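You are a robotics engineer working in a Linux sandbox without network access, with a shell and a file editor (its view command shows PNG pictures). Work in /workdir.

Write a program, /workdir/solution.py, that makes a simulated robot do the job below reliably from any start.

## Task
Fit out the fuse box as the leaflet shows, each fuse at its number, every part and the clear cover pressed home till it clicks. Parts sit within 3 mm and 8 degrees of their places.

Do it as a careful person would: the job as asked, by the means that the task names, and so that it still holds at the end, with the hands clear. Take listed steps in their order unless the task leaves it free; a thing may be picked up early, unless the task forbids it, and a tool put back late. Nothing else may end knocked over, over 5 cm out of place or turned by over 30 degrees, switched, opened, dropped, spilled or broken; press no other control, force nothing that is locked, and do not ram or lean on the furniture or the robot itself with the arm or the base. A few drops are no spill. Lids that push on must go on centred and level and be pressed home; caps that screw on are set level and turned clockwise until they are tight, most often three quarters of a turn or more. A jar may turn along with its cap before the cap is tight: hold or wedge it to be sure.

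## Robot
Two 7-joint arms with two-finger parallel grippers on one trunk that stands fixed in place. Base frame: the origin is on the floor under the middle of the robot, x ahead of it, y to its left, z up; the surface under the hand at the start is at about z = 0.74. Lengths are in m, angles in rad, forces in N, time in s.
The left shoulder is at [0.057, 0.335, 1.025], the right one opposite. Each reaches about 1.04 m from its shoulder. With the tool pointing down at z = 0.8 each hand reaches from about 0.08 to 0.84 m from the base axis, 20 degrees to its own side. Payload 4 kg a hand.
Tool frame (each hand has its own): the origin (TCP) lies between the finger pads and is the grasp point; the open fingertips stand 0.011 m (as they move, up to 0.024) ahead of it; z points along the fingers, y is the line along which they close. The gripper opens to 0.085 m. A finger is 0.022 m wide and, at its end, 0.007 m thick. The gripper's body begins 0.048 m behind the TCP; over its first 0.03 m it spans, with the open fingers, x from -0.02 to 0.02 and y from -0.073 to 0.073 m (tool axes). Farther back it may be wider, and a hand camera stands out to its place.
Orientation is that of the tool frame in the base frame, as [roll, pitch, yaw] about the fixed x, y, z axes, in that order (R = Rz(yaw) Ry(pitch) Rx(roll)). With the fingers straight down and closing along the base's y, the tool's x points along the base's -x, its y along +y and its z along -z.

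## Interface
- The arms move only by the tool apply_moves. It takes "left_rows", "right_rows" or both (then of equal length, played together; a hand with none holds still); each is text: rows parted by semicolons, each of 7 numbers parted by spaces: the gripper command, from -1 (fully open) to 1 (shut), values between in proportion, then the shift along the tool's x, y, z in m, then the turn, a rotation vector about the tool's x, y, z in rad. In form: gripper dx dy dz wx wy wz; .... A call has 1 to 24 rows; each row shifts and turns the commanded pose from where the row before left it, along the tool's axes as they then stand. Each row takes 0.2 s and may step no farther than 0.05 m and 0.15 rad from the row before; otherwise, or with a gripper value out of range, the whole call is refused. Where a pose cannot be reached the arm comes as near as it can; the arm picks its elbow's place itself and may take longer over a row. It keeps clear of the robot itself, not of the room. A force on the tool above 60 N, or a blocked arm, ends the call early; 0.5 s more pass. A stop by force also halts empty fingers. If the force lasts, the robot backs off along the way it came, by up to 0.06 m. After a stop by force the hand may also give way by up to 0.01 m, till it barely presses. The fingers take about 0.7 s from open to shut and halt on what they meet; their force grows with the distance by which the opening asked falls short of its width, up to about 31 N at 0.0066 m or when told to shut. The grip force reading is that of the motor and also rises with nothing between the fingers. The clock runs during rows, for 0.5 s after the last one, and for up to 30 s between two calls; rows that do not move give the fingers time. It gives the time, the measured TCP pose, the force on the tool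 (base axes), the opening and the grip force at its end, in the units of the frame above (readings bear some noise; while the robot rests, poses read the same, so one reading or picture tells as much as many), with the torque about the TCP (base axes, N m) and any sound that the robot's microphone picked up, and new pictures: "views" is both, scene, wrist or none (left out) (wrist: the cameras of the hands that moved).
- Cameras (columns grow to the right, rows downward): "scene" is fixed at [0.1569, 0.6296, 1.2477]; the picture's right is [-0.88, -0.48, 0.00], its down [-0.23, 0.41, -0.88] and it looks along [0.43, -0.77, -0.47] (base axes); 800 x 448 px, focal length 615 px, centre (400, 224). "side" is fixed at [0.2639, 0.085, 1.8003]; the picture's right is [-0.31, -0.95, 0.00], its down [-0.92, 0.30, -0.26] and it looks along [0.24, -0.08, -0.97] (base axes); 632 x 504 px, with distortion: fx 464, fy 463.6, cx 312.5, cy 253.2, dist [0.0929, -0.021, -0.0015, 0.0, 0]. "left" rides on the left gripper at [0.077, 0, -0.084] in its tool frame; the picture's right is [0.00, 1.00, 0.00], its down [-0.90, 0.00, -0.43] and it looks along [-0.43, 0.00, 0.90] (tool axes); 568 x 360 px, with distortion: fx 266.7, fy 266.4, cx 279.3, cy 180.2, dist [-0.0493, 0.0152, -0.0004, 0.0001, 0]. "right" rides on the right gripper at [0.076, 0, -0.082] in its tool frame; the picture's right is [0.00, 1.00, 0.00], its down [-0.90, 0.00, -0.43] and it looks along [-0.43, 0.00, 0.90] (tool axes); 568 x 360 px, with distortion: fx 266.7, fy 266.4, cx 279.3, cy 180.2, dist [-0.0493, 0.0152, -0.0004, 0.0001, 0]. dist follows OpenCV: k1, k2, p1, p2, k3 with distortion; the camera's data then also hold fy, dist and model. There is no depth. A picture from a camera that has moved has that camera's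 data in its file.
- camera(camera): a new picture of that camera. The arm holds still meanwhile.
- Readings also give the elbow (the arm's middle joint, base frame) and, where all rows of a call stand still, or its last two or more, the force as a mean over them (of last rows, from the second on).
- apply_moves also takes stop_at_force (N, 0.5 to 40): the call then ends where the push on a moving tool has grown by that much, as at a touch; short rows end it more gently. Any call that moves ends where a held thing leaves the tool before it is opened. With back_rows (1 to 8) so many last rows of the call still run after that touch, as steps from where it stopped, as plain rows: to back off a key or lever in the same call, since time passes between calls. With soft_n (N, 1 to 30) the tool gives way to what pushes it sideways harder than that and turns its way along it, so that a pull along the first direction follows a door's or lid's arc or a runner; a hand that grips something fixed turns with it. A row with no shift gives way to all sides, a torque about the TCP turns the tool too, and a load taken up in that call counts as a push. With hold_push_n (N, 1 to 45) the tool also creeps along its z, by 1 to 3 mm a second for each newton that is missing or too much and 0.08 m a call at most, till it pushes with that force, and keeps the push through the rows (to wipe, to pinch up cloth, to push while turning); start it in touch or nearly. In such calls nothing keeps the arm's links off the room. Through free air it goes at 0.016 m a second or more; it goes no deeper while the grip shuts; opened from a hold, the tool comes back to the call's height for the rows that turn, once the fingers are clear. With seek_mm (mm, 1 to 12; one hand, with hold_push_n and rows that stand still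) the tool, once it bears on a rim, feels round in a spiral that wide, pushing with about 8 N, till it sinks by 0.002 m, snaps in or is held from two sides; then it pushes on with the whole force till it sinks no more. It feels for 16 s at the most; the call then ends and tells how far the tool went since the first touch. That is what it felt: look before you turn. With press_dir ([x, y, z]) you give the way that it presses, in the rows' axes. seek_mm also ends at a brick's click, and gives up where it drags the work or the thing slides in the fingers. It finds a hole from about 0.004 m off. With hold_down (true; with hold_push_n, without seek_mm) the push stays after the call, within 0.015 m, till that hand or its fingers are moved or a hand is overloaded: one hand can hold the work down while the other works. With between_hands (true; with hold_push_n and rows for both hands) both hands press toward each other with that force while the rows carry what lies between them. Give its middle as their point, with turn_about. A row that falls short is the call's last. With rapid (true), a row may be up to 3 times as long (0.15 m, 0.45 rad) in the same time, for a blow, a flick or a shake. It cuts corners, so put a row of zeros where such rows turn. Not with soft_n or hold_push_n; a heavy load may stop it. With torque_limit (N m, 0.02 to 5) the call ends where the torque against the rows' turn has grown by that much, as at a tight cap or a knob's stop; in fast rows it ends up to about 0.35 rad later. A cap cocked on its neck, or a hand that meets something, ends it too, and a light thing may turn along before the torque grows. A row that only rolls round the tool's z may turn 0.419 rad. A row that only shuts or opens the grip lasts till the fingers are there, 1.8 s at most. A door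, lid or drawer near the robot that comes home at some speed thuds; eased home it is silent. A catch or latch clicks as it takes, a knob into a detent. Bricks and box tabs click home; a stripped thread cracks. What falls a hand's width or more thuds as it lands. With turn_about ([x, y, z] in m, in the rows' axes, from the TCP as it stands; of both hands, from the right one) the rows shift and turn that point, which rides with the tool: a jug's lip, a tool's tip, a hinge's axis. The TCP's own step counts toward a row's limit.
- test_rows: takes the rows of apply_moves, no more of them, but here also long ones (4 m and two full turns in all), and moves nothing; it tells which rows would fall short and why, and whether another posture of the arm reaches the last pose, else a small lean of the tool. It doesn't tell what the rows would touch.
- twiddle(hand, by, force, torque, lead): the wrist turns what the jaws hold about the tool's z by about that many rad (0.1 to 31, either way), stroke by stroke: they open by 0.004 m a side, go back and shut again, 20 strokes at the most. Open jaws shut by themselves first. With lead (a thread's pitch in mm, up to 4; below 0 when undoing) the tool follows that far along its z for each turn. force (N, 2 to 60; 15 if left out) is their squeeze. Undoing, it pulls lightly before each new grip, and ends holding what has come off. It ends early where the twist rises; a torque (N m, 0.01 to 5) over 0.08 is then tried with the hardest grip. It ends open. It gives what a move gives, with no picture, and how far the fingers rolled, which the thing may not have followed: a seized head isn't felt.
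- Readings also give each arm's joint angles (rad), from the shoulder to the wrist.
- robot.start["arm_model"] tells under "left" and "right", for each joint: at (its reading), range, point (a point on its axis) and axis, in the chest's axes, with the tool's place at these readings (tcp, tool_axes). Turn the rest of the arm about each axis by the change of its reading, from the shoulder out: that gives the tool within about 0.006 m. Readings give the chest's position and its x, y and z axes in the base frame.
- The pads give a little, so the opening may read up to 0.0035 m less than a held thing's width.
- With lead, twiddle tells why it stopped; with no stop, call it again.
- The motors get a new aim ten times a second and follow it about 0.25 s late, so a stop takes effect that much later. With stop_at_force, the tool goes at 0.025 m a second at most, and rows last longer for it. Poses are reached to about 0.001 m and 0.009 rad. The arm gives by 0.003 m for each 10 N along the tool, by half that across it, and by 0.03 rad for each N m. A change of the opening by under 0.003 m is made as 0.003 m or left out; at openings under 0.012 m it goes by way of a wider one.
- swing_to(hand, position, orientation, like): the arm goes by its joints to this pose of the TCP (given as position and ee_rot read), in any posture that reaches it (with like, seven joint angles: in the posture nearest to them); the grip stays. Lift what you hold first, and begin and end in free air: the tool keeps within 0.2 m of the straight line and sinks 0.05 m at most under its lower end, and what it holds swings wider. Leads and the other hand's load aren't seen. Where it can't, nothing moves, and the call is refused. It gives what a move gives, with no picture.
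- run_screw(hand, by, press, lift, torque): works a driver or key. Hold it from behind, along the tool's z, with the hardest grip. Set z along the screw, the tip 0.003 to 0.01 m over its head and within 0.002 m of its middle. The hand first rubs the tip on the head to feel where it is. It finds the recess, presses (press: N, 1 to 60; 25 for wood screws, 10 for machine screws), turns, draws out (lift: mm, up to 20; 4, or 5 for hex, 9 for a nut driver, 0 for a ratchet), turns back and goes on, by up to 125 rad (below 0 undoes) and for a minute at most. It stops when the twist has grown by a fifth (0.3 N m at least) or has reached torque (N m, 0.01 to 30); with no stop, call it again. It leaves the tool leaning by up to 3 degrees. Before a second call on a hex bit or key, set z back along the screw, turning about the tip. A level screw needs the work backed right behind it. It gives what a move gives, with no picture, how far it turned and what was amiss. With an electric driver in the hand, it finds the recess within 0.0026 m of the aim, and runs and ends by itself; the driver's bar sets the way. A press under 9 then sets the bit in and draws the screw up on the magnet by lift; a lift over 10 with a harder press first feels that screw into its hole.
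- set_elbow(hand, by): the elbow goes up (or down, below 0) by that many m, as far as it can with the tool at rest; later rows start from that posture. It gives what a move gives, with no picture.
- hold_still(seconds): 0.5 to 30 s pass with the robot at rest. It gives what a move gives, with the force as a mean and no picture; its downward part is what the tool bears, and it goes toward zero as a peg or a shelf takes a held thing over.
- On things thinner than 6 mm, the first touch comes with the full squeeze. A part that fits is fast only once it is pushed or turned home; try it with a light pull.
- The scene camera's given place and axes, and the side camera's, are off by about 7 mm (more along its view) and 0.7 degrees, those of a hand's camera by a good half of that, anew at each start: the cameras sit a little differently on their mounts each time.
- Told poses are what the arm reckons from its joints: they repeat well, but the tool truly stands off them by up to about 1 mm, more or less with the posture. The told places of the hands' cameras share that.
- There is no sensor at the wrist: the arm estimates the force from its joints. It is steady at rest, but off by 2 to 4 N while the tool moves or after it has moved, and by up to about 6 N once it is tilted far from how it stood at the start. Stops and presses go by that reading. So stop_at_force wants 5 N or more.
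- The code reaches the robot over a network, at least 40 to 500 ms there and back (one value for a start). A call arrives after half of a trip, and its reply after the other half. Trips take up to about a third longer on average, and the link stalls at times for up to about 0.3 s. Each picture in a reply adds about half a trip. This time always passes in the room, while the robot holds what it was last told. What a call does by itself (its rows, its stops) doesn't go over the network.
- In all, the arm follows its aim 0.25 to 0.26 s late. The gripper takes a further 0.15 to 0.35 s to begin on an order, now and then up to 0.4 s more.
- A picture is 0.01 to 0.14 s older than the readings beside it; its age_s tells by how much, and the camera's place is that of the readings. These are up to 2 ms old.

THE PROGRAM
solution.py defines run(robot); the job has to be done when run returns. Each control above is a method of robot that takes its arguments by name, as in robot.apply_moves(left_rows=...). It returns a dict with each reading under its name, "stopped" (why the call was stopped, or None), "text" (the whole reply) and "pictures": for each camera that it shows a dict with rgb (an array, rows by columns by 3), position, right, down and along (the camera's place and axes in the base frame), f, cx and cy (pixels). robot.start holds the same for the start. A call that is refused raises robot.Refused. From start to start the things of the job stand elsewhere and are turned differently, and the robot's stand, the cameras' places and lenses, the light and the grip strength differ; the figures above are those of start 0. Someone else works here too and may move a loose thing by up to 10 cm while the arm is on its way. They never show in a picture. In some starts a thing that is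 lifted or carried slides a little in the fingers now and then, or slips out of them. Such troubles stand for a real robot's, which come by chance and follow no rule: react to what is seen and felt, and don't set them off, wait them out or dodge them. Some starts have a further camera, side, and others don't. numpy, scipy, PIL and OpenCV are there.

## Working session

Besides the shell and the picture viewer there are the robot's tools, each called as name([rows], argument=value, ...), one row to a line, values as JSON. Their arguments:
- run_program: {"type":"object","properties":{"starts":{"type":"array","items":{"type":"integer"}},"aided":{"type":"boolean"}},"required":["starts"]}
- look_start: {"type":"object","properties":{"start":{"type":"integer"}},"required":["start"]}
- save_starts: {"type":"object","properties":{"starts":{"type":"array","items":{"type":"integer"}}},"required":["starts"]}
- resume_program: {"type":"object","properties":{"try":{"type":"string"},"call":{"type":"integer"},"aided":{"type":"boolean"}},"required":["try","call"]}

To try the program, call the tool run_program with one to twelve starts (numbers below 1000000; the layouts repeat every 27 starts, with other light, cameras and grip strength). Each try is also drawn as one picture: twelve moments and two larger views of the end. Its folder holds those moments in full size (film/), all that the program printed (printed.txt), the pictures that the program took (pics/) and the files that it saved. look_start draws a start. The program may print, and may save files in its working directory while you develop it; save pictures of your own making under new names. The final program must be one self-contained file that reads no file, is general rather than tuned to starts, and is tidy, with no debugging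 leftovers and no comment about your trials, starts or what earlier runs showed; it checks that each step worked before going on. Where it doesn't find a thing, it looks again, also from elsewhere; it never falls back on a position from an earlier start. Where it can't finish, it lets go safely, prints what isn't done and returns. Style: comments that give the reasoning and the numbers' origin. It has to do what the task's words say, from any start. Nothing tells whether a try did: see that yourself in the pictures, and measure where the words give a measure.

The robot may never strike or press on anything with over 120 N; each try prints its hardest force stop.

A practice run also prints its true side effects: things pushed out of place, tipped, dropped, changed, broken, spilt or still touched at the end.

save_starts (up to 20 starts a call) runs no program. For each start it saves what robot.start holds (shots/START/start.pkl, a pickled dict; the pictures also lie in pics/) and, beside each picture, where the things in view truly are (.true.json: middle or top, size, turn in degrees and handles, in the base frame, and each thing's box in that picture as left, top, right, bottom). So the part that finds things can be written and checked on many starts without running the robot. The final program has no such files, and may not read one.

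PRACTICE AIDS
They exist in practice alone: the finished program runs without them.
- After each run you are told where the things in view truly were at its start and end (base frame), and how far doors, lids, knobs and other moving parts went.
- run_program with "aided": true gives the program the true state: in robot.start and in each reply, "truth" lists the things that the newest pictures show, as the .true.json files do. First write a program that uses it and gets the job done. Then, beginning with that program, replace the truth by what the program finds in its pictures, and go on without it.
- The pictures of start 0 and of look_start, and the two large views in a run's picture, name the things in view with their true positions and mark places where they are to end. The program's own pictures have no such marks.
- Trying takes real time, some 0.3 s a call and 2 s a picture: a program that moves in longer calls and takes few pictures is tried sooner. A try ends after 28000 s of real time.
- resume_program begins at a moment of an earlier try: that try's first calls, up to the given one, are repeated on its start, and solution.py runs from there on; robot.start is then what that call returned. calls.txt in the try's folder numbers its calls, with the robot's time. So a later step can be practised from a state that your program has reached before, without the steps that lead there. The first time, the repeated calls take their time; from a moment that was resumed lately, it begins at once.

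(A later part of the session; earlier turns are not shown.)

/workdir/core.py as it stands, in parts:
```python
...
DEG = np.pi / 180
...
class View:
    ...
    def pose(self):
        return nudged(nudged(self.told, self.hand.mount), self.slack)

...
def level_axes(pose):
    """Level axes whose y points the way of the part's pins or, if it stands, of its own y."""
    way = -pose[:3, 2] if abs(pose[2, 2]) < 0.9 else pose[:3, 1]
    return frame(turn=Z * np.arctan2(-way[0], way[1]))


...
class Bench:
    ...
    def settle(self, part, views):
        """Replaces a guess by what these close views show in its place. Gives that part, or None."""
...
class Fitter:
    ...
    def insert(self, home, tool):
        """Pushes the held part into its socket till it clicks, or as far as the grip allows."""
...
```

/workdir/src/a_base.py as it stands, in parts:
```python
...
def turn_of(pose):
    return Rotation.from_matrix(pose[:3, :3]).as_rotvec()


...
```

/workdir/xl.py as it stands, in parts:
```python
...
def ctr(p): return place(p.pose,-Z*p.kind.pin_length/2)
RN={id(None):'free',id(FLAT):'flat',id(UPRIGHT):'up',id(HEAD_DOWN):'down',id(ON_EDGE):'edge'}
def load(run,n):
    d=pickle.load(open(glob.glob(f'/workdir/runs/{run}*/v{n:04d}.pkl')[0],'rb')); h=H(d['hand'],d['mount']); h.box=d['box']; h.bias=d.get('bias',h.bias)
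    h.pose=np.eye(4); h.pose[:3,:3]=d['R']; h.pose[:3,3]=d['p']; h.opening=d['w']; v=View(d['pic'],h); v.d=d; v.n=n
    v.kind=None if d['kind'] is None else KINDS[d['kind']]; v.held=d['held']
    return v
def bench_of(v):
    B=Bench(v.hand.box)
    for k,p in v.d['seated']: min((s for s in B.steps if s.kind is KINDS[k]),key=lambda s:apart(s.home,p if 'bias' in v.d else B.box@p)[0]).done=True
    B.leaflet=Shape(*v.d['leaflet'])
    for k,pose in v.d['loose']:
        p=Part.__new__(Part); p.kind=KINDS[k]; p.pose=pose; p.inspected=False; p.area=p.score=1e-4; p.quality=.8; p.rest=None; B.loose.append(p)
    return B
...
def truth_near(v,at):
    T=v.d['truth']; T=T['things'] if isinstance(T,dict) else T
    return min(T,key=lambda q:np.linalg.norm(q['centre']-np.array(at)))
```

```bash
cd /workdir && sed -n 260,500p src/h_work.py; cat dev.py
```

```text
            if kind is FLASHER and cant(kind, pose) < 10 * DEG:
                low = min(finger_shape(hand.opening).moved(tool).corners()[:, 2].min(), stage[2, 3] - kind.width / 2)
            tool = shifted(tool, Z * (self.bench.table - low))
            options.append((cost + effort + 5 * (turn != 0), tool))
        things = self.bench.clutter() + self.bench.furniture()
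        tools = [tool for _, tool in sorted(options, key=lambda option: option[0])
                 if hand.in_reach(tool) and shape.gaps(tool, things)[0] > 8 * MM][:24] + [hand.taken_at]
        number = self.first_reached(hand, [(shifted(tool, Z * 0.03), tool) for tool in tools])
        if number is None:
            raise Setback("there is no place to put it down")
        hand.move(shifted(tools[number], Z * 6 * MM))
        hand.touch_down(tools[number])
        self.last_seen[kind] = (hand.pose @ hand.held)[:3, 3]
        hand.let_go(0.055)
        self.bench.notice([hand.look()])

    def pick(self, part):
        """Takes the part in the seating grip. Gives False, and leaves it, where it doesn't lie ready for that."""
        hand, kind = self.right, part.kind
        if not part.lies_free:
            return False
        axes = level_axes(part.pose)
        axes = axes @ HALF_TURN if kind is COVER and axes[1, 1] < 0 else axes
        tool, opening = ready_pose(kind, part.middle, axes) @ seating_grip(kind), kind.width + 2 * SIDE_ROOM
        things = self.bench.clutter(part) + self.bench.furniture()
        room = (finger_shape(opening, kind.width) + HAND_BODY).gaps([tool, tool @ BACK_OFF], things).min()
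        if kind is not COVER and not -50 * DEG < turn_of(axes)[2] < 10 * DEG or room < 2 * MM or not hand.in_reach(tool, 0.02):
            return False
        tool = self.approach(hand, part, [(tool, opening)])
        if tool is None:
            return False
        hand.move(shifted(tool, Z * 6 * MM))
        if kind is COVER:
            hand.move(tool)
        elif not hand.touch_down(tool):
            raise Setback("the fingers met something on the way down")
        self.take(hand, part)
        if kind is not COVER:       # the fingertips' corners and the part's side were both on the table
            corner = place(hand.taken_at, (-PAD_HALF_WIDTH, 0, tip_reach(kind.width)))
            pose = hand.taken_at @ hand.held
            hand.held = inverse(hand.taken_at) @ shifted(pose, Z * (corner[2] + kind.thickness / 2 - pose[2, 3]))
        return True

    # ------------------------------------------------------------ putting in

    def way_in(self, home):
        """The tool's pose for the held part at home. Of the two ways round, the one with the camera
        to the right and toward the robot is taken, unless the hand has no room there."""
        hand, kind = self.right, self.right.kind
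        # The fingers count as thicker, so that they can't straddle a neighbour: they would pull it out.
        shape = finger_shape(kind.width, kind.width - 10 * MM) + HAND_BODY.grown(4 * MM)
        tools = sorted(np.array([home, home @ HALF_TURN]) @ inverse(hand.held), key=lambda tool: tool[:2, 0].sum())
        tips = place(home, -Z * (kind.height / 2 + kind.pin_length))
        # At the end of its reach the hand leans up to a fifth less, and the part goes in tilted by as much.
        for tool, share in itertools.product(tools, (0, 0.1, 0.2)):
            tool = frame(tips, tipping(tool, -Z) * share) @ shifted(tool, -tips)
            if hand.in_reach(tool, 3 * MM) and shape.gaps(tool, self.obstacles(hand))[0] > -3 * MM:
                return tool
        raise Setback("the hand has no room at the socket")

    def insert(self, home, tool):
        """Pushes the held part into its socket till it clicks, or as far as the grip allows."""
        hand, kind = self.right, self.right.kind
        travel = 22 * MM if kind is COVER else kind.pin_length
        # The part is turned upright before the box, where there is room.
        over = shifted(tool, Z * (travel + 0.03))
        before = shifted(over, X * (self.bench.box[0, 3] - 0.11 - home[0, 3]))
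        hand.clicked = False
        if self.first_reached(hand, [(before, over, tool)]) is None:
            raise Setback("the arm cannot reach the socket")
        if kind in FUSES.values() and has_shifted(hand.look(), kind, hand.pose @ hand.held):
            raise Setback("it has shifted in the fingers")
        if not self.arrive(hand, over, [tool]):
            raise Setback("the arm cannot reach the socket")

        def wiggle(force, turn=0):
            middle = frame(home[:3, 3], Z * turn * DEG) @ shifted(hand.pose, -home[:3, 3])
            swing = np.minimum(2 * MM, kind.size / 6)      # a thin part would twist in the fingers
            hand.push(force, *[shifted(middle, swing * way) for way in compass(12)], middle)

        def height():
            return hand.pose[2, 3] - tool[2, 3]

        # The sockets' funnels catch pins that come 1.3 mm off, so places that far round the middle are tried too.
        for number, aside in enumerate([0 * X, *1.5 * MM * compass(3, RANDOM.uniform(0, 2 * np.pi))]):
            aim = shifted(tool, aside - 0.5 * MM * X + Z * (travel + 3.5 * MM))
            if not hand.move(aim, step=0.01, stop_at_force=10) and height() > travel + 6 * MM:
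                hand.rise(0.02)
                hand.move(before)
                raise Setback("something lies on the socket")
            hand.move(aim)      # a second, short move takes up what friction left of the first
            hand.push(7, steer=0)
            hand.push(kind.force)
            for turn in (0, 4, 4, -12, -4) if kind is FLASHER else (0,):      # its blades' direction is known least well
                if not hand.clicked:
                    wiggle(kind.force, turn)
            if not hand.clicked and height() < 0.75 * travel:
                wiggle(1.4 * kind.force)
            # Pins that stand beside the slot let the hand sink too, as the part keels over in the fingers.
            astray = np.linalg.norm((hand.pose - tool)[:2, 3]) > 3 * MM
            if hand.clicked or number > 0 and height() < DOWN and not astray:
                return
            hand.rise(travel + 0.01 - height())
            if astray:
                break
        hand.move(over, before)
        raise Setback("it does not go in")

    def press(self, step):
        """Presses on the part's top with the shut fingertips, harder if it hasn't clicked or isn't down.
        Gives how much higher than at home the top was felt."""
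        hand, top, tools = self.right, place(step.home, Z * step.kind.height / 2), []
        yaws = sorted((90, -90), key=lambda yaw: apart(pointing_down(top, yaw * DEG), hand.pose)[1])
        for lean, yaw in grid((0, 12, 24), yaws):       # for far sockets the hand leans toward the robot
            tool = frame(turn=-Y * lean * DEG) @ pointing_down((0, 0, 0), turn_of(self.bench.box)[2] + yaw * DEG)
            edges = place(tool, grid([0], (-TIP_THICKNESS, TIP_THICKNESS), [tip_reach(0)]))
            tools.append(shifted(tool, top - edges[edges[:, 2] < edges[:, 2].min() + MM].mean(0)))
        tools = [tool for tool in tools if hand.in_reach(tool, 5 * MM)]
        hand.asked = 0
        number = self.first_reached(hand, [(shifted(tool, Z * 0.025), tool) for tool in tools])
        if number is None:
            raise Setback("the arm cannot reach it to press it")
        for force in (16, 30, 30):
            hand.move(shifted(tools[number], Z * 6 * MM))
            hand.push(force)
            excess = hand.pose[2, 3] - tools[number][2, 3]
            hand.rise(0.045 - min(excess, 0))
            if hand.clicked and excess < DOWN or excess < GONE:
                break
        return excess

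    def take_back(self, kind, tool, held):
        """Takes hold of the part again as it was held, and draws it out of its socket."""
        hand = self.right
        hand.asked = kind.width + 2 * 4 * MM
        hand.move(*sweep(hand.pose, shifted(tool, Z * 0.04)))
        hand.move(tool, step=4 * MM, stop_at_force=7)
        hand.move(opening=0)
        if abs(hand.opening - kind.width) < 3 * MM:
            hand.kind, hand.held = kind, held
            hand.draw_up(0.05)
        else:
            hand.let_go(0.05)

    def put_in(self, step):
        """Brings the step's part to its socket and leaves it there."""
        hand, kind = self.right, step.kind
        for _ in range(4):
            part = self.locate(kind)
            if part is None:
                step.attempts += ATTEMPTS
                raise Setback("it is not to be found")
            if self.pick(part):
                break
            self.fetch(part)
        else:
            raise Setback("it will not lie ready")
        tool, held = self.way_in(step.home), hand.held
        try:
            self.insert(step.home, tool)
        except Setback as setback:
            # A part that has slipped right over its socket may stand in it, and need only the press.
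            if setback.lost and np.linalg.norm((setback.lost[1] - step.home[:3, 3])[:2]) < 8 * MM:
                step.grip = tool, held
            raise
        step.grip = tool, held
        hand.let_go(kind.height)

    def seat(self, step):
        """One attempt at getting the step's part home."""
        if step.grip is None:
            self.put_in(step)
        excess = self.press(step)
        (tool, held), step.grip = step.grip, None
        if not (self.right.clicked and GONE < excess < DOWN):
            if excess > GONE:
                self.take_back(step.kind, shifted(tool, Z * excess), held)
            raise Setback("it did not click home", (step.kind, step.home[:3, 3]))
        self.bench.tick(step)

    def recheck(self):
        """Wherever a catch was heard to let go, presses the parts round that place and feels if they are home."""
        for hand in self.hands:
            while hand.pops and COVER in self.bench.unseated:
                for step in self.bench.seated:
                    self.right.clicked = True
                    if np.linalg.norm((hand.pops[0] - step.home[:3, 3])[:2]) < 0.04 and not GONE < self.press(step) < DOWN:
                        step.done = False
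                        raise Setback(f"the {step.kind.name} has come out", (step.kind, step.home[:3, 3]))
                hand.pops.pop(0)

    # ------------------------------------------------------------ the whole job

    def attempt(self, name, action, *arguments):
        """Gives whether the action went through. It begins with the hands empty and clear of the work."""
        try:
            for hand in self.hands:
                if hand.pose[2, 3] < 0.83:
                    (hand.draw_up if hand.kind else hand.rise)(0.04)
                if hand.kind:
                    self.lay_down(hand)
            if self.setbacks > 1:       # from another posture, what failed twice may work
                self.park()
            self.recheck()
            action(*arguments)
            self.setbacks = 0
        except Setback as setback:
            print(f"{name}: {setback}")
            self.setbacks += 1
            self.last_seen.update([setback.lost] if setback.lost else [])
        return self.setbacks == 0

    def persist(self, name, action):
        return any(self.attempt(name, action) for _ in range(ATTEMPTS))

    def next_step(self, allowed):
        """The first step that is open and has attempts left. The cover stays off while a fuse is missing."""
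        fuses_in = not set(FUSES.values()) & set(self.bench.unseated)
        return next((step for step in self.bench.steps if not step.done and step.attempts < allowed
                     and (fuses_in or step.kind is not COVER)), None)

    def fit_out(self):
        for allowed in (ATTEMPTS, 2 * ATTEMPTS):     # a part that was hemmed in or hidden may lie free later
            while step := self.next_step(allowed):
                step.attempts += 1
                self.attempt(step.kind.name, self.seat, step)


def run(robot):
    fitter = Fitter(robot)
    if fitter.persist("fuse box", fitter.find_box) and fitter.persist("survey", fitter.survey):
        fitter.fit_out()
        names = ", ".join(kind.name for kind in fitter.bench.unseated)
        print(f"Not fitted: {names}." if names else "All parts are fitted and have clicked home.")
    else:
        print("Nothing is fitted: the fuse box and its parts could not be made out.")
    fitter.persist("parking", fitter.park)
# development harness: logs every robot call to log.txt, pickles the views, keeps the tool's output short
import os
os.environ.setdefault('OMP_NUM_THREADS','1'); os.environ.setdefault('OPENBLAS_NUM_THREADS','1')
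import sys,pickle,time,traceback,builtins,re
import core
from core import *
cv2.setNumThreads(1)
np.set_printoptions(suppress=True,precision=1,linewidth=200)
S=dict(n=0,F=None,clock=0,t0=time.time())
def log(*a):
    with open('log.txt','a') as f: builtins.print(*a,file=f)
def say(*a): log(f"## {S['n']} t={S['clock']:.0f} cpu={time.process_time():.0f} real={time.time()-S['t0']:.0f}",*a)
core.print=say
def where():
    return '/'.join(f.name for f in traceback.extract_stack() if f.filename.endswith('core.py') and f.name not in('run','fit_out','attempt','persist','seat','move','order','view_from','view_of','<genexpr>','arrive','reach','look'))
class Proxy:
    def __init__(s,r): s.r=r; s.start=r.start; s.Refused=r.Refused
    def __getattr__(s,name):
        def call(**k):
            S['n']+=1
            try: r=getattr(s.r,name)(**k)
            except s.r.Refused as e: log(S['n'],where(),name,'REFUSED',str(e)[:200]); raise
            F=S['F']
            if name=='test_rows':
                if 'every row' not in r['text']: log(S['n'],where(),'no:',r['text'][:110].replace('\n','|'))
                return r
            S['clock']=r.get('clock',S['clock'])
            if S['clock']>S.get('cap',2600): raise RuntimeError('time cap')
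            hn=k.get('hand') or k.get('camera') or ('left' if 'left_rows' in k else 'right'); h=getattr(F,hn)
            if name=='camera':
                B=F.bench or Bench(np.eye(4))
                pickle.dump(dict(pic=r['pictures'][hn],p=h.pose[:3,3],R=h.pose[:3,:3],w=h.opening,hand=hn,mount=h.mount.copy(),box=F.bench and F.bench.box,bias=h.bias,held=h.held,kind=h.kind and KINDS.index(h.kind),where=where(),truth=r.get('truth'),
                    seated=[(KINDS.index(s.kind),s.home) for s in B.seated],loose=[(KINDS.index(p.kind),p.pose) for p in B.loose],leaflet=(B.leaflet.poses,B.leaflet.halves)),open(f"v{S['n']:04d}.pkl",'wb'))
                t=''
                if h.kind and r.get('truth'):
                    T=r['truth']; T=T['things'] if isinstance(T,dict) else T; P=h.pose@h.held; c=place(P,-Z*h.kind.pin_length/2)
                    q=min(T,key=lambda q:np.linalg.norm(q['centre']-c),default=None)
                    if q: t=f"truth-model {(q['centre']-c)*1e3} {q['name']} yaw {q.get('yaw')} tilt {q.get('tilt')} | model yaw {np.arctan2(P[1,0],P[0,0])/DEG:.0f} tilt {np.arccos(P[2,2].clip(-1,1))/DEG:.0f}"
                log(S['n'],where(),'look',t); return r
            opt={a:b for a,b in k.items() if a in('stop_at_force','hold_push_n')}
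            heard=[l for l in r['text'].split('\n') if 'heard' in l]
            p=np.array(r[hn+'_position'])*1e3; extra=''
            if h.kind and ('insert' in where()):
                P=frame(p/1e3,Rotation.from_euler('xyz',r[hn+'_ee_rot']).as_rotvec())@h.held; extra=f"foot {place(inverse(F.bench.box)@P,-Z*h.kind.height/2)*1e3}"
            log(S['n'],f"{S['clock']:.0f}s",where(),hn[0],name if name!='apply_moves' else len(k[hn+'_rows'].split(';')),*opt.values(),p,f"w{r[hn+'_gripper_width']*1e3:.1f}",'F',np.array(r[hn+'_wrist_force']).round(),extra,*heard,(r['stopped'] or '')[8:90],
                f"{np.array(r[hn+'_joint angles'])} el {r[hn+'_elbow'][2]:.2f}" if any(f.name in('reach','untwist') for f in traceback.extract_stack()) else '')
            return r
        return call
_init=Fitter.__init__
def init(self,robot): _init(self,robot); S['F']=self
Fitter.__init__=init
RN={id(None):'free',id(FLAT):'flat',id(UPRIGHT):'up',id(HEAD_DOWN):'down',id(ON_EDGE):'edge'}
def desc(p): return f"{p.kind.name} {p.middle*1e3} {RN[id(p.rest)]} head {turn_of(level_axes(p.pose))[2]/DEG:.0f} cant {cant(p.kind,p.pose)/DEG:.0f} q {p.quality:.2f} cr {int(p.crowded)}"+(f" roll {np.arcsin(p.pose[2,0])/DEG:.0f}" if p.kind is FLASHER else '')
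_notice=Bench.notice
def notice(self,views,*a,**k):
    old=list(self.loose); _notice(self,views,*a,**k)
    for p in old:
        if p not in self.loose: log('   gone',desc(p))
    for p in self.loose:
        if p not in old: log('   new',desc(p))
Bench.notice=notice
_track=Part.track
def track(self,view,bench):
    b=self.pose; r=_track(self,view,bench); log('   track',r,desc(self),'moved',(self.middle-b[:3,3])*1e3,f'{apart(b,self.pose)[1]/DEG:.1f}'); return r
Part.track=track
_settle=Bench.settle
def settle(self,part,views):
    r=_settle(self,part,views); log('   inspected',part.kind.name,'->',r and desc(r)); return r
Bench.settle=settle
_fg=core.fetching_grips
def gdesc(part,T,o):
    l=inverse(level_pose(part))@T; a=np.abs(l[:3,1]).argmax()
    return f"axis {a} off {np.arccos(min(1,abs(l[a,1])))/DEG:.0f} lean {np.arccos(min(1,-T[2,2]))/DEG:.0f} tilt {np.arcsin(T[2,1])/DEG:.0f} open {o*1e3:.0f} tiplow {finger_shape(o).moved(T).corners()[:,2].min()*1e3:.1f} aside {place(inverse(T),part.middle)[0]*1e3:.0f}"
def fg(part,hand,*a):
    t=time.process_time(); G=_fg(part,hand,*a); S['G']=G; log('   grips',hand.name,len(G),G and f'{G[0][0]:.1f} '+gdesc(part,*G[0][1:]),f'{time.process_time()-t:.1f}s'); return G
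core.fetching_grips=fg
_appr=Fitter.approach
def appr(self,hand,part,grips):
    T=_appr(self,hand,part,grips)
    if T is not None: log('   chosen',gdesc(part,T,hand.asked),'at',(T[:3,3]+hand.bias)*1e3)
    return T
Fitter.approach=appr
_fr=Fitter.first_reached
def fr(self,hand,options):
    r=_fr(self,hand,options)
    if r is not None and hand.kind and len(options[0])==3 and hand.kind in S.get('drop',[]):
        kind=hand.kind; S['drop'].remove(kind); rng=S.setdefault('rng',np.random.default_rng(start_no()))
        a,b=options[r][:2]; foot=lambda T:place(inverse(self.bench.box)@T@hand.held,-Z*kind.height/2)
        u=rng.uniform(); goal=shifted(b,X*rng.uniform(-.03-foot(b)[0],0)*(u<.75))
        hand.move(goal); 
        if u>.9: hand.move(shifted(goal,-Z*.022))
        say('DROP',kind.name,foot(hand.pose)*1e3); at=hand.pose[:3,3]; hand.let_go(.05)
        if kind in S.get('views',[]):
            T=hand.robot.camera(camera='right')['truth']; T=T['things'] if isinstance(T,dict) else T
            T=[t for t in T if t['name'].endswith(kind.name)]
            c=min((np.array(t['centre']) for t in T),key=lambda c:np.linalg.norm(c-at),default=at)
            for yaw,lean in((-180,-25),(-270,10),(-90,-55),(0,10),(-180,10)): self.view_of(hand,c,.18,yaw,lean)
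        raise Setback('dropped on purpose',(kind,at))
    return r
Fitter.first_reached=fr
_tick=Bench.tick
def tick(self,step): _tick(self,step); say(step.kind.name,'is home')
Bench.tick=tick
def fetch_only(self,steps=None):
    if steps is not None: return []
    B=self.bench; odd=[p for p in B.loose if not p.lies_free and p.quality>.65 and p.middle[0]>.45 and p.kind is not COVER]; missing=[]
    for p in odd:
        kind=p.kind; at=p.middle.copy()
        def step():
            self.last_seen[kind]=at
            cands=[q for q in B.loose if q.kind is kind and np.linalg.norm(q.middle-at)<.09]
            if not cands: B.notice(self.survey_view(at[:2]),wanted=kind); cands=[q for q in B.loose if q.kind is kind and np.linalg.norm(q.middle-at)<.09]
            if not cands: return False
            q=min(cands,key=lambda q:np.linalg.norm(q.middle-at))
            if q.needs_a_look:
                self.inspect(q); cands=[r for r in B.loose if r.kind is kind and r.inspected and np.linalg.norm(r.middle-q.middle)<.03]
                if not cands: return False
                q=cands[0]
            d=desc(q); self.fetch(q); say('fetched',d); return True
        if not self.persist(kind.name,step): say('MISSING',kind.name)
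    return []
def start_no(): return int(os.getcwd().split('start')[-1])
def main(robot,steps=None):
    if steps is not None:
        ns=Fitter.next_step
        def next_step(self,allowed):
            for k,s in enumerate(self.bench.steps):
                if k not in steps: s.attempts=99
            return next((s for s in self.bench.steps if not s.done and s.attempts<allowed),None)
        Fitter.next_step=next_step
    try: core.run(Proxy(robot))
    except Exception: say(traceback.format_exc()); builtins.print(traceback.format_exc()[-400:])
    say('end')
def resumed(robot,run,n):
    """A Fitter in the state that the try had at its picture n."""
    import glob
    P=Proxy(robot); m=pickle.load(open('/workdir/runs/036_start0/ik.pkl','rb')); P.start=dict({'arm_model':m['model'],'chest position':m['chest']},**P.start)
    F=Fitter(P); S['n']=n
    fs=[f for f in sorted(glob.glob(f'/workdir/runs/{run}/v*.pkl')) if int(f[-8:-4])<=n]
    for h in F.hands:
        for f in fs[::-1]:
            d=pickle.load(open(f,'rb'))
            if d['hand']==h.name: h.mount=d['mount'].copy(); h.bias=d['bias']; h.read(h.reply); h.asked=h.opening; break
    d=pickle.load(open(fs[-1],'rb')); B=F.bench=Bench(d['box']); B.leaflet=Shape(*d['leaflet'])
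    for k,p in d['seated']: min((s for s in B.steps if s.kind is KINDS[k]),key=lambda s:apart(s.home,p)[0]).done=True
    for k,pose in d['loose']:
        p=Part.__new__(Part); p.kind=KINDS[k]; p.pose=pose; p.inspected=False; p.views=[]; p.quality=.8; p.area=1e-4; p.score=1e-4
        p.rest=UPRIGHT if abs(pose[2,2])>.9 else FLAT if abs(pose[2,1])>.9 or p.kind is FLASHER else None
        p.crowded=p.kind.shape.gaps(p.pose,(RACKS+HARDWARE).moved(B.box))[0]<3*MM; B.loose.append(p)
    if d['kind'] is not None:
        h=getattr(F,d['hand']); h.kind=KINDS[d['kind']]; h.held=d['held']; h.asked=0
    return F
```

```bash
cd /workdir && cat xl.py tmp/b1.py tmp/b2.py tmp/b3.py tmp/d3.py; cat sm.py lg.py; nproc; ls runs | tail -60 | tr '\n' ' '
```

```text
# experiment helpers on top of core
from core import *
import pickle,time,os,glob,json
np.set_printoptions(suppress=True,precision=2,linewidth=170)
def shot(h,tag):
    pic=h.robot.camera(camera=h.name)['pictures'][h.name]
    pickle.dump(dict(pic=pic,p=h.pose[:3,3],R=h.pose[:3,:3],w=h.opening,hand=h.name),open(tag+'.pkl','wb'))
    return View(pic,h)
class H:
    def __init__(s,name='right',mount=None): s.name=name; s.bias=np.zeros(3); s.mount=np.zeros(6) if mount is None else np.array(mount,float)
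def mk(f,hs):
    d=pickle.load(open(f,'rb')); h=hs[d['hand']] if isinstance(hs,dict) else hs
    h.pose=np.eye(4); h.pose[:3,:3]=d['R']; h.pose[:3,3]=d['p']; h.opening=d['w']; v=View(d['pic'],h); v.file=f; return v
def truth(s):
    T={}
    for f in glob.glob(f'/workdir/shots/{s}/pics/*.true.json'):
        for t in json.load(open(f))['things']: T[(t['name'],tuple(t['centre']))]=t
    return list(T.values())
def start_no(): return int(os.getcwd().split('start')[-1])
def save(name,rgb,sc=1,gam=1):
    im=(255*(np.clip(rgb,0,255)/255)**gam).astype(np.uint8)
    if sc!=1: im=cv2.resize(im,None,fx=sc,fy=sc,interpolation=cv2.INTER_CUBIC if sc>1 else cv2.INTER_AREA)
    cv2.imwrite(name,im[...,::-1])
def tile(ims,cols):
    h=max(i.shape[0] for i in ims); w=max(i.shape[1] for i in ims)
    ims=[cv2.copyMakeBorder(i,0,h-i.shape[0],0,w-i.shape[1],0) for i in ims]
    while len(ims)%cols: ims.append(np.zeros_like(ims[0]))
    return np.vstack([np.hstack(ims[i:i+cols]) for i in range(0,len(ims),cols)])
def rundir(s): return glob.glob(f'/workdir/runs/02[45]_start{s}')[0]
def hands(s):
    C=pickle.load(open('/workdir/tmp/cal.pkl','rb')); hs={}
    for n in('left','right'):
        m,b=C.get((s,n),(None,C[s,'right' if (s,'right') in C else 'left'][1])); hs[n]=H(n,m); hs[n].box=b
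    return hs
def views(s,pat='*'):
    hs=hands(s); return [mk(f,hs) for f in sorted(glob.glob(f'{rundir(s)}/{pat}.pkl'))]
SS=[1,2,6,7,9,11,14,15,20,23,26]
def draw(im,v,shape,col=(0,255,0),sc=1,off=(0,0)):
    C=shape.corners().reshape(-1,8,3)
    for c in C:
        if (place(inverse(v.pose),c)[:,2]<.02).any(): continue
        for a in range(8):
            for b in (1,2,4):
                if not a&b:
                    p=(v.pixels(np.linspace(c[a],c[a|b],6))-off+.5)*sc-.5
                    if np.abs(p).max()<3000: cv2.polylines(im,[np.int32(p*16)],False,col,1,cv2.LINE_AA,4)
def crop(v,at,r,sc,shapes=(),gam=.7):
    u=np.round(v.pixels(np.array(at))).astype(int); u=np.clip(u,0,v.size); im=cv2.copyMakeBorder(v.rgb,r,r,r,r,0)[u[1]:u[1]+2*r,u[0]:u[0]+2*r]
    im=np.uint8(np.clip(cv2.resize(255*(im/255)**gam,None,fx=sc,fy=sc,interpolation=cv2.INTER_CUBIC),0,255))
    for s,c in zip(shapes,[(0,255,0),(255,0,255),(0,255,255)]): draw(im,v,s,c,sc,u-r)
    return im
PAL=dict(wood=(225,215,190),black=(0,0,0),grey=(120,120,120),white=(255,255,255),green=(0,200,0),blue=(0,80,255),purple=(170,0,220),red=(255,0,0),brown=(120,50,0),orange=(255,140,0),yellow=(255,255,0))
def classmap(v): return sum(m[...,None]*np.float32(PAL[k]) for k,m in v.materials.items())
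def kind_of(t):
    n=t['name'].split(); return next(k for k in KINDS if k.name.split()[-1]==n[-1] and (n[-1] not in('fuse','relay') or k.name.split()[0]==n[0]))
def ctr(p): return place(p.pose,-Z*p.kind.pin_length/2)
RN={id(None):'free',id(FLAT):'flat',id(UPRIGHT):'up',id(HEAD_DOWN):'down',id(ON_EDGE):'edge'}
def load(run,n):
    d=pickle.load(open(glob.glob(f'/workdir/runs/{run}*/v{n:04d}.pkl')[0],'rb')); h=H(d['hand'],d['mount']); h.box=d['box']; h.bias=d.get('bias',h.bias)
    h.pose=np.eye(4); h.pose[:3,:3]=d['R']; h.pose[:3,3]=d['p']; h.opening=d['w']; v=View(d['pic'],h); v.d=d; v.n=n
    v.kind=None if d['kind'] is None else KINDS[d['kind']]; v.held=d['held']
    return v
def bench_of(v):
    B=Bench(v.hand.box)
    for k,p in v.d['seated']: min((s for s in B.steps if s.kind is KINDS[k]),key=lambda s:apart(s.home,p if 'bias' in v.d else B.box@p)[0]).done=True
    B.leaflet=Shape(*v.d['leaflet'])
    for k,pose in v.d['loose']:
        p=Part.__new__(Part); p.kind=KINDS[k]; p.pose=pose; p.inspected=False; p.area=p.score=1e-4; p.quality=.8; p.rest=None; B.loose.append(p)
    return B
def looks(run,pat):
    import re
    return [int(l.split()[0]) for l in open(glob.glob(f'/workdir/runs/{run}*/log.txt')[0]) if l[0].isdigit() and re.search(pat+r'\S* look',l)]
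def lab(im,t): cv2.putText(im,str(t),(2,12),0,.4,(255,255,0)); return im
def truth_near(v,at):
    T=v.d['truth']; T=T['things'] if isinstance(T,dict) else T
    return min(T,key=lambda q:np.linalg.norm(q['centre']-np.array(at)))
import sys; sys.path.insert(0,'/workdir')
from xl import *
import re
def things(v):
    T=v.d['truth']; return T['things'] if isinstance(T,dict) else T
def tk(t):
    try: return kind_of(t)
    except StopIteration: return None
def events():
    for d in sorted(glob.glob('/workdir/runs/035_*')):
        run=os.path.basename(d); L=open(d+'/log.txt').read().split('\n')
        looks_=[(int(l.split()[0]),l.split()[1]) for l in L if re.match(r'\d+ \S* ?look',l)]
        for l in L:
            m=re.match(r'## (\d+) .*real=\d+ (.*): (dropped on purpose|it slipped)',l)
            if m:
                n=int(m.group(1)); kind=next(k for k in KINDS if k.name==m.group(2))
                yield run,n,kind,[(a,w) for a,w in looks_ if a>n],m.group(3)[0]
if __name__=='__main__':
  for run,n,kind,ls,how in events():
    if not ls: continue
    best=None
    for a,w in ls[:3]:
        v=load(run,a); B=bench_of(v)
        for t in things(v):
            if tk(t) is kind:
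                c=np.array(t['centre'])
                if any(np.linalg.norm(c-s.home[:3,3])<.007 for s in B.seated) or any(np.linalg.norm(c-p.middle)<.012 and p.kind is kind for p in bench_of(load(run,ls[0][0])).loose): continue
                loc=place(inverse(B.box),c)*1e3; dd=np.linalg.norm(loc[:2]-(30,-30))
                if best is None or dd<best[0]: best=dd,loc,t.get('tilt'),t.get('yaw')
    on=best and -45<best[1][0]<115 and -195<best[1][1]<112
    if on or how=='d': print(run[9:],n,how,kind.name,best and (best[1].round(),best[2],best[3]),'ON' if on else '')
import sys; sys.path.insert(0,'/workdir'); sys.path.insert(0,'/workdir/tmp')
from b1 import *
from multiprocessing import Pool
cv2.setNumThreads(1)
def cases():
    C=[]
    for run,n,kind,ls,how in events():
        if not ls or how!='d': continue
        v0=load(run,ls[0][0]); B=bench_of(v0); best=None
        for a,w in ls[:3]:
            v=load(run,a)
            for t in things(v):
                if tk(t) is kind:
                    c=np.array(t['centre'])
                    if any(np.linalg.norm(c-s.home[:3,3])<.007 and s.kind is kind for s in B.seated) or any(np.linalg.norm(c-p.middle)<.012 and p.kind is kind for p in B.loose): continue
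                    dd=np.linalg.norm(place(inverse(B.box),c)[:2]-(.03,-.03))
                    if best is None or dd<best[0]: best=dd,t
        if not best: continue
        t=best[1]; c=np.array(t['centre']); sv=[];iv=[]
        L=looks(run,'')
        for a in [a for a in L if n-30<a<n+260]:
            v=load(run,a); q=[u for u in things(v) if tk(u) is kind and np.linalg.norm(u['centre']-c)<.002]
            if not q or v.kind or not v.faces(c): continue
            d=np.linalg.norm(v.eye-c); w=v.d['where']
            (iv if d<.215 and ('inspect' in w or a<n) else sv if 'survey' in w else []).append(a)
        C.append(dict(run=run,n=n,kind=KINDS.index(kind),t=t,sv=sv[:3],iv=iv[:3],on=bool(PLATE.grown(np.array([.008,.008,1])).moved(B.box).near(c,0).poses.size)))
    return C
def desc(p,t):
    c=np.array(t['centre']); C=p.shape().corners(); e=ctr(p)-c
    tilt=np.arccos(p.pose[2,2].clip(-1,1))/DEG; yaw=np.arctan2(p.pose[1,0],p.pose[0,0])/DEG
    return f"{p.kind.name.split()[0]} e{np.round(e*1e3).astype(int)} tilt {tilt:.0f}/{t['tilt']} yaw {((yaw-t['yaw']+90)%180-90):.0f} q{p.quality:.2f}"
def one(c):
    kind=KINDS[c['kind']]; t=c['t']; at=np.array(t['centre']); out=[]; guess=None
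    def fresh(v):
        B=bench_of(v); B.loose=[p for p in B.loose if np.linalg.norm(p.middle-at)>.03]; return B
    for a in c['sv']:
        v=load(c['run'],a); B=fresh(v); B.notice([v],wanted=kind); P=[p for p in B.loose if p.kind is kind and np.linalg.norm(p.middle-at)<.6*kind.radius+.008]
        out.append(f"{P[0].quality:.2f}" if P else '--'); guess=guess or (P and P[0])
    s=f"{c['run'][9:]}:{c['n']} {kind.name[:9]} {'ON ' if c['on'] else 'off'} {place(inverse(bench_of(load(c['run'],(c['sv']+c['iv'])[0])).box),at).round(3)*1e3 if c['sv']+c['iv'] else ''} seen {' '.join(out)}"
    if c['iv']:
        vs=[load(c['run'],a) for a in c['iv']]; B=fresh(vs[0])
        if not guess: guess=Part(kind,at+(.003,.003,0),vs[:1],B)
        B.loose.append(guess); p=B.settle(guess,vs); s+=' | '+(desc(p,t) if p else 'None')
    return s
if __name__=='__main__':
    if not os.path.exists('/workdir/tmp/cases.pkl'): pickle.dump(cases(),open('/workdir/tmp/cases.pkl','wb'))
    C=pickle.load(open('/workdir/tmp/cases.pkl','rb')); pat=sys.argv[1] if len(sys.argv)>1 else ''
    C=[c for c in C if re.search(pat,f"{c['run'][9:]}:{c['n']} {KINDS[c['kind']].name} {'ON' if c['on'] else 'off'}")]
    with Pool(2) as P:
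        for s in P.imap(one,sorted(C,key=lambda c:(c['kind']>5)*c['kind']*2+(not c['on']))): print(s,flush=True)
import sys; sys.path.insert(0,'/workdir'); sys.path.insert(0,'/workdir/tmp')
from b1 import *
# usage: b3.py scale radius pattern : crops and class maps of the benchmark cases
C=pickle.load(open('/workdir/tmp/cases.pkl','rb')); sc,r=int(sys.argv[1]),int(sys.argv[2]); ims=[]; m=int(sys.argv[4]) if len(sys.argv)>4 else 3
for c in C:
    if re.search(sys.argv[3],f"{c['run'][9:]}:{c['n']} {KINDS[c['kind']].name} {'ON' if c['on'] else 'off'}"):
        at=np.array(c['t']['centre'])
        for n in (c['sv'][:2]+c['iv']+c['sv'][2:])[:m]:
            v=load(c['run'],n); ims.append(lab(crop(v,at,r,sc,gam=.6),f"{c['run'][9:]}:{n}"))
            u=np.round(v.pixels(at)).astype(int); cm=cv2.copyMakeBorder(np.uint8(classmap(v)/255),r,r,r,r,0)[max(u[1],0):u[1]+2*r,max(u[0],0):u[0]+2*r]
            ims.append(cv2.resize(cm,None,fx=sc,fy=sc,interpolation=cv2.INTER_NEAREST))
save('tmp/a.png',tile(ims,2*m))
import sys; sys.path.insert(0,'/workdir')
from xl import *
# usage: d3.py scale cols gamma run:n,n@x,y,z ...   crop round a place with the loose parts drawn
sc,cols,gam=float(sys.argv[1]),int(sys.argv[2]),float(sys.argv[3]); ims=[]
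for a in sys.argv[4:]:
    a,at=a.split('@'); at=np.array(eval(at))/1e3; run,ns=a.split(':')
    for n in ns.split(','):
        v=load(run,int(n)); B=bench_of(v); sh=[p.shape() for p in B.loose if np.linalg.norm(p.middle-at)<.03]
        ims.append(lab(crop(v,at,int(130/sc),sc,sh,gam=gam),f'{run[-3:]}:{v.n}'))
        u=np.round(v.pixels(at)).astype(int); r=int(130/sc); cm=cv2.copyMakeBorder(np.uint8(classmap(v)/255),r,r,r,r,0)[max(u[1],0):u[1]+2*r,max(u[0],0):u[0]+2*r]
        ims.append(cv2.resize(cm,None,fx=sc,fy=sc,interpolation=cv2.INTER_NEAREST))
save('tmp/a.png',tile(ims,cols))
import sys,glob,re,itertools
for d in sorted(glob.glob(f'/workdir/runs/{sys.argv[1]}*'),key=lambda d:int(d.split('start')[-1])):
    try: L=[l.rstrip() for l in open(d+'/log.txt') if l.startswith('##')]
    except FileNotFoundError: continue
    out=[]; ok=0
    for l in L:
        m=re.match(r'## (\d+) t=(\d+) cpu=(\d+) real=(\d+) (.*)',l); n,t,c,r,msg=m.groups()
        if msg=='end': out.append((f'ok={ok} t={t} cpu={c} real={r}',n)); continue
        if 'is home' in msg or msg.startswith('fetched'): ok+=1; continue
        for a,b in {'it does not lie as was thought':'LIE','the fingers did not close on it as planned':'CLOSE','it slipped out of the fingers':'SLIP','it does not go in':'NOTIN','no hand can get at it':'NOHAND',' A fuse':'','All parts are fitted and have clicked home.':'ALL','the fingers met something on the way down':'MET',' arm stopped: stopped in':''}.items(): msg=msg.replace(a,b)
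        out.append((msg[:90],n))
    s=int(d.split('start')[-1])
    print(f'{s}(L{s%27})','|',' | '.join(f"{k}@{g[0][1]}"+(f"x{len(g)}" if len(g)>1 else '') for k,g in ((k,list(g)) for k,g in itertools.groupby(out,key=lambda e:e[0]))))
import sys,re
run,a,b=sys.argv[1],int(sys.argv[2]),int(sys.argv[3]); pat=sys.argv[4] if len(sys.argv)>4 else ''
import glob
n=0
for l in open(glob.glob(f'/workdir/runs/{run}*/log.txt')[0]):
    m=re.match(r'(?:## )?(\d+) ',l)
    if m: n=int(m.group(1))
    if a<=n<=b and re.search(pat,l) and 'can_follow' not in l: print(re.sub(r' +',' ',l.rstrip()).replace('(right hand)','').replace('(left hand)','').replace('the force on the tool changed by as much as was asked; the','TOUCH').replace('approach/first_reached','appr')[:170])
2
025_start6 025_start7 025_start9 026_start0 027_start1 027_start2 027_start3 027_start4 027_start5 027_start6 027_start7 027_start8 028_start2 029_start7 030_start7 031_start29 031_start33 031_start34 031_start36 031_start37 031_start38 031_start41 031_start42 031_start47 031_start50 031_start52 031_start53 032_start33 033_start33 034_start55 034_start56 034_start58 034_start60 034_start61 034_start62 034_start63 034_start64 034_start68 034_start74 034_start77 034_start80 035_start100 035_start102 035_start81 035_start84 035_start86 035_start92 035_start93 035_start94 035_start96 035_start97 035_start98 035_start99 036_start0 036_start1 036_start2 037_start103 037_start105 037_start106 037_start107 
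```

```bash
cd /workdir && diff old/src_037/e_parts.py src/e_parts.py; diff old/src_037/f_bench.py src/f_bench.py; diff old/src_037/d_box.py src/d_box.py
```

```text
16c16
<         self.looks = [(self.body, colours, 0), (pins, METAL, 0)]      # what a camera sees: shape, colours, how much higher
---
>         self.looks = [(self.body, colours), (pins, METAL)]      # the pieces that a camera sees
38,43c38,42
< # Its can mirrors the wood, but for a band of 45 degrees to either side of the top. From any side that
< # band looks like a thinner can (radius times sin 45), which lies a third of the radius higher.
< FLASHER.looks = [(Can.spans(((-10.5, 10.5), (-10.5, 10.5), (-11.5, 16))), FLASHER.colours, 4 * MM),
<                  (Can.spans(((-14, 14), (-14, 14), (16, 16.5))), NEUTRAL | dict(wood=0.5), 0),
<                  (Can.spans(((-14.5, 14.5), (-14.5, 14.5), (-16.5, -11.5))), dict(black=1, grey=0.3), 0),
<                  (FLASHER.looks[1][0], METAL | dict(black=0.55, wood=0.35), 0)]
---
> # Its can shows grey where it mirrors the ceiling, and elsewhere whatever it lies on.
> FLASHER.looks = [(Mirror.spans(((-14.1, 14.1), (-14.1, 14.1), (-11.5, 16))), FLASHER.colours),
>                  (Can.spans(((-14, 14), (-14, 14), (-11.5, 16.5))), FLASHER.colours | dict(wood=0.5)),
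>                  (Can.spans(((-14.5, 14.5), (-14.5, 14.5), (-16.5, -11.5))), dict(black=1, grey=0.3)),
>                  (FLASHER.looks[1][0], METAL | dict(black=0.55, wood=0.35))]
45c44
< COVER.looks = [(Shape.spans(((-15.5, 15.5), (-67.5, 67.5), (12, 13.5))), COVER.colours, 0)]        # its walls hardly show
---
> COVER.looks = [(Shape.spans(((-15.5, 15.5), (-67.5, 67.5), (12, 13.5))), COVER.colours)]        # its walls hardly show
79,80c78,80
<         def shown(name):
<             """How likely each ray shows this material, and the same where no known thing could have given it."""
---
>         def shown(name, fine):
>             """How likely each ray shows this material, and the same where no known thing could have given it.
>             The lettering on the case may pass for pins, but is too fine to pass for a body."""
82c82,83
<             return np.array([share, share * np.isinf(depth(bench.lookalikes(view, name)))])
---
>             lettering = LABELS.moved(bench.box) if fine and name in NEUTRAL else Shape()
>             return np.array([share, share * np.isinf(depth(bench.lookalikes(view, name) + lettering))])
84,87c85,89
<         self.screen, self.suits = depth(bench.fixtures()), []
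<         for _, colours, _ in kind.looks:
<             suit, telling = 2 * sum(shown(name) * weight for name, weight in colours.items()) - 1
<             self.suits.append(np.maximum(np.minimum(suit, 0), telling))
---
>         # A ray counts 1 if it tells of the piece, -1 if it shows another colour, -0.3 if it is explained already.
>         shares = [sum(shown(name, number > 0) * weight for name, weight in colours.items())
>                   for number, (_, colours) in enumerate(kind.looks)]
>         self.suits = [0.7 * own + 1.3 * telling - 1 for own, telling in shares]
>         self.telling, self.screen = 2 * shares[0][1] - 1, depth(bench.fixtures())
92,93c94,95
<         depths = np.array([shape.grown(grown).moved(shifted(poses, Z * lift)).depths(self.eye, rays)
<                            .reshape(-1, len(shape.poses), len(rays)).min(1) for shape, _, lift in self.kind.looks])
---
>         depths = np.array([shape.grown(grown).moved(poses).depths(self.eye, rays)
>                            .reshape(-1, len(shape.poses), len(rays)).min(1) for shape, _ in self.kind.looks])
107,109c109,111
<         """The area of the body that is in sight, and how much better its colour suits there than
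<         in a band round it (1 at best)."""
<         inside = self.covered(pose)[0, 0]
---
>         """The area in sight of those pieces that differ from wood, and how much better their colour
>         suits there than in a band round the part (1 at best)."""
>         inside = self.covered(pose)[:, 0] & [["wood" not in colours] for _, colours in self.kind.looks]
111c113,114
<         inner, outer = (self.suits[0][zone].sum() / max(zone.sum(), 1) for zone in (inside, far & ~near))
---
>         inner, outer = ((values * zone).sum() / max(zone.sum(), 1)
>                         for values, zone in ((self.suits, inside), (self.telling, far & ~near)))
209c212,214
<             return False
---
>             # A side that lies in the shade may pass for wood, and so lead the fit astray.
>             self.pose = before
>             return self.inspected and self.standing_out([sight])[1] > 0.33
102c102
< BOX_LOOKS = [(CASE, ["black"]), (BLOCKS + LABELS + BOLTS + CABLE, NEUTRAL), (RIM, ["blue", "black", "grey"])]
---
> BOX_LOOKS = [(CASE, ["black"]), (BLOCKS + BOLTS + CABLE, NEUTRAL), (RIM, ["blue", "black", "grey"])]
```

```bash
cd /workdir && grep -h "inspected flasher" runs/03[457]*/log.txt | wc -l; grep -B12 -m1 "inspected flasher" runs/037_start103/log.txt | cut -c1-170; grep -m20 "   new" runs/037_start103/log.txt; ls runs/037_start103 | grep -v "^v" ; cat runs/037_start103/*.json 2>/dev/null | head -c 600
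```

```text
84
427 633s press r 1 [614.9 -70.8 828.2] w0.0 F [-0.  1.  0.]   
428 634s press/push r 6 16 [613.3 -71.4 821.9] w0.0 F [-1. -0. 17.]   
429 636s press/rise r 2 [613.7 -71.8 863.6] w0.0 F [ 0.  1. -2.]   
## 429 t=636 cpu=80 real=953 black relay is home
431 638s locate/inspect r 11 [ 518.7 -541.4  832. ] w85.1 F [ 1.  1. -1.]   [ 0.2  0.9  1.1  1.8  2.1 -1.   1.3] el 1.30
432 locate/inspect look 
434 641s locate/inspect r 11 [ 535.3 -557.4  831.6] w85.1 F [-2.  0. -2.]   [-0.1  0.9  0.7  1.4  2.4 -1.2  2.6] el 1.29
435 locate/inspect look 
437 645s locate/inspect r 16 [ 519.5 -549.7  830.1] w85.1 F [1. 1. 1.]   [ 0.1  0.9  1.1  1.8  2.  -1.2  0.8] el 1.28
438 649s locate/inspect r 16 [ 503.6 -543.5  827. ] w85.1 F [-1.  2.  0.]   [ 0.2  0.9  1.3  2.1  1.6 -1.1 -1.1] el 1.27
439 650s locate/inspect r 1 [ 502.8 -540.6  826.6] w85.1 F [-0.  1.  0.]   [ 0.2  0.9  1.3  2.1  1.6 -1.1 -1.2] el 1.27
440 locate/inspect look 
   inspected flasher -> flasher [ 536.1 -542.5  754.2] flat head 90 cant 0 q 0.88 cr 0 roll 37
   new cover [716.  131.2 753.5] up head -2 cant 0 q 0.84 cr 0
   new igniter [ 420.9 -465.4  752.2] flat head 137 cant 0 q 0.88 cr 0
   new white relay [ 744.4 -333.9  747.5] flat head 179 cant 0 q 0.89 cr 0
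   new white relay [ 694.9 -291.4  747.5] flat head -101 cant 0 q 0.90 cr 0
   new flasher [ 535.2 -542.2  754.2] flat head 90 cant 0 q 0.91 cr 0 roll 44
   new black relay [ 839.9 -250.4  747.5] flat head -13 cant 0 q 0.87 cr 0
   new black relay [ 458.4 -215.5  747.5] flat head 87 cant 0 q 0.85 cr 0
   new green 30 A fuse [572.9 279.  742.8] flat head -174 cant 0 q 0.91 cr 0
   new purple 3 A fuse [719.  237.4 742.8] flat head -129 cant 0 q 0.91 cr 0
   new blue 15 A fuse [462.8 210.5 742.8] flat head -58 cant 0 q 0.84 cr 0
   new diode [ 513.6 -565.2  745.5] flat head -94 cant 0 q 0.75 cr 0
   new blue 15 A fuse [540.3 345.6 742.8] flat head -122 cant 0 q 0.81 cr 1
   new red 10 A fuse [590.4 130.3 742.8] flat head -44 cant 0 q 0.86 cr 0
   new orange 5 A fuse [413.1 279.5 742.8] flat head 78 cant 0 q 0.81 cr 0
   new yellow 20 A fuse [506.9 137.1 742.8] flat head -0 cant 0 q 0.81 cr 1
   new red 10 A fuse [528.8 249.3 760.2] up head 3 cant 90 q 0.73 cr 1
   new black relay [418.2 132.5 747.5] flat head -15 cant 0 q 0.88 cr 0
   new white relay [419.5 107.5 747.5] flat head 165 cant 0 q 0.89 cr 0
   new white relay [418.1 106.  747.5] flat head 163 cant 0 q 0.90 cr 0
   new black relay [418.5 101.4 747.5] flat head -16 cant 0 q 0.97 cr 0
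calls.txt
film
film.png
log.txt
pics
printed.txt
solution.py
```

```bash
cd /workdir && cat > tmp/r1.py <<'E'
# flasher regression: redo every logged inspection of a flasher with the present code
import sys; sys.path.insert(0,'/workdir')
from xl import *
import re
from multiprocessing import Pool
cv2.setNumThreads(1)
def cases():
    for d in sorted(glob.glob('/workdir/runs/03[457]_*')):
        run=os.path.basename(d); lk=[]
        for l in open(d+'/log.txt'):
            m=re.match(r'(\d+) \S*inspect look',l)
            if m: lk.append(int(m.group(1)))
            m=re.match(r'   inspected (.*) -> (.*)',l)
            if m:
                if m.group(2).startswith('flasher') and len(lk)==3: yield run,lk,m.group(2)
                lk=[]
def one(c):
    run,lk,old=c; vs=[load(run,n) for n in lk]; B=bench_of(vs[0])
    at=np.array([float(x) for x in re.search(r'\[(.*)\]',old).group(1).split()])/1e3
    g=min(B.loose,key=lambda p:np.linalg.norm(p.middle-at)); p=B.settle(g,vs)
    s=f"{run[:3]}:{run[9:]}:{lk[0]} old {old[old.index(']')+2:]:48s}"
    if p is None: return s+' None'
    s+=f"| {p.kind.name[:3]} {np.round((p.middle-at)*1e3,1)} {RN[id(p.rest)]} head {turn_of(level_axes(p.pose))[2]/DEG:.0f} q {p.quality:.2f} roll {np.arcsin(p.pose[2,0])/DEG:.0f}"
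    if vs[0].d['truth']:
        t=truth_near(vs[0],at); s+=f" | T e{np.round((ctr(p)-t['centre'])*1e3,1)} yaw {t['yaw']} tilt {t['tilt']}"
    return s
if __name__=='__main__':
    C=[c for c in cases() if re.search(sys.argv[1],c[0])][::int(sys.argv[2])]
    with Pool(2) as P:
        for s in P.imap(one,C): print(s,flush=True)
E
time OMP_NUM_THREADS=1 python tmp/r1.py '03[457]' 2
```

```text
035:100:592 old flat head 164 cant 1 q 0.94 cr 0 roll -86       | fla [-0.1  0.  -0. ] flat head 164 q 0.87 roll -85 | T e[-2.  -1.9  0.6] yaw 166.0 tilt 91
035:102:789 old flat head -6 cant 0 q 0.95 cr 0 roll 1          | fla [ 0.5 -0.1  0.1] flat head -4 q 0.90 roll 1 | T e[-0.3  0.5  0. ] yaw -95.0 tilt 91
035:81:625 old flat head -24 cant 5 q 0.94 cr 0 roll -3        | fla [-1.1 -1.5  0.9] flat head -23 q 0.86 roll 2 | T e[ 0.6  0.8 -0.6] yaw -113.0 tilt 91
035:84:466 old free head 173 cant 0 q 0.90 cr 1 roll -10       | fla [-0.2 -0.  -0.1] free head 174 q 0.89 roll -8 | T e[-0.3 -0.3 -0.8] yaw 167.0 tilt 91
035:86:674 old flat head 76 cant 0 q 0.90 cr 0 roll -1         | fla [-0.2 -0.   0.7] flat head 77 q 0.87 roll 1 | T e[-1.8  1.2 -0. ] yaw -14.0 tilt 91
035:92:748 old free head 173 cant 6 q 0.85 cr 1 roll 3         | fla [-0.2  1.8 -0.4] free head 175 q 0.83 roll 2 | T e[-0.1  1.5 -0.6] yaw 93.0 tilt 99
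035:92:953 old flat head -12 cant 0 q 0.79 cr 0 roll 76         None
035:92:999 old flat head -19 cant 3 q 0.76 cr 0 roll -82       | fla [-0.9  0.2  0.7] flat head -15 q 0.70 roll 80 | T e[-1.7  1.5 -0. ] yaw 164.0 tilt 91
035:92:1046 old flat head -18 cant 6 q 0.75 cr 0 roll -78       | fla [-2.3  0.8  0.7] flat head -28 q 0.65 roll -76 | T e[-1.6  1.2 -1. ] yaw 163.0 tilt 91
035:92:1096 old flat head -71 cant 11 q 0.69 cr 0 roll 25       | fla [ 5.9 -1.5  0.7] flat head -27 q 0.66 roll -83 | T e[-1.5  1.2 -0.5] yaw 163.0 tilt 91
035:92:1145 old flat head -19 cant 3 q 0.75 cr 0 roll -83       | fla [-1.  -0.9  0.7] flat head -21 q 0.68 roll -78 | T e[-1.3  0.4 -0.7] yaw 165.0 tilt 91
035:96:535 old flat head -1 cant 0 q 0.94 cr 0 roll 9          | fla [-0.1 -0.1  0.1] flat head -1 q 0.89 roll 9 | T e[0.5 1.4 0. ] yaw -173.0 tilt 91
035:97:841 old flat head -0 cant 0 q 0.94 cr 0 roll -27        | fla [-0.1  0.   0. ] flat head -1 q 0.90 roll -31 | T e[0.5 1.1 0.2] yaw -1.0 tilt 91
035:98:577 old flat head 1 cant 0 q 0.94 cr 0 roll 19          | fla [ 0.1 -0.   0.1] flat head 1 q 0.89 roll 17 | T e[-0.5  1.7 -0. ] yaw -176.0 tilt 91
035:99:635 old flat head 20 cant 0 q 0.90 cr 0 roll 8          | fla [-0.3 -0.   0.5] flat head 20 q 0.86 roll 7 | T e[-0.7  0.7 -0. ] yaw -154.0 tilt 91
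037:103:460 old flat head -14 cant 1 q 0.92 cr 0 roll 32        | fla [-0.6 -0.6  0. ] flat head -16 q 0.87 roll 27
037:105:1567 old flat head -15 cant 0 q 0.94 cr 0 roll 10        | fla [-0.5 -0.4  0. ] flat head -15 q 0.88 roll 11
037:106:372 old flat head -15 cant 2 q 0.93 cr 0 roll 11        | fla [ 0.3 -0.2  0. ] flat head -14 q 0.87 roll 10
037:107:1229 old flat head -13 cant 1 q 0.93 cr 0 roll -14       | fla [-0.  -0.1  0. ] flat head -13 q 0.88 roll -13
real	1m2.066s
user	1m55.768s
sys	0m1.151s
```

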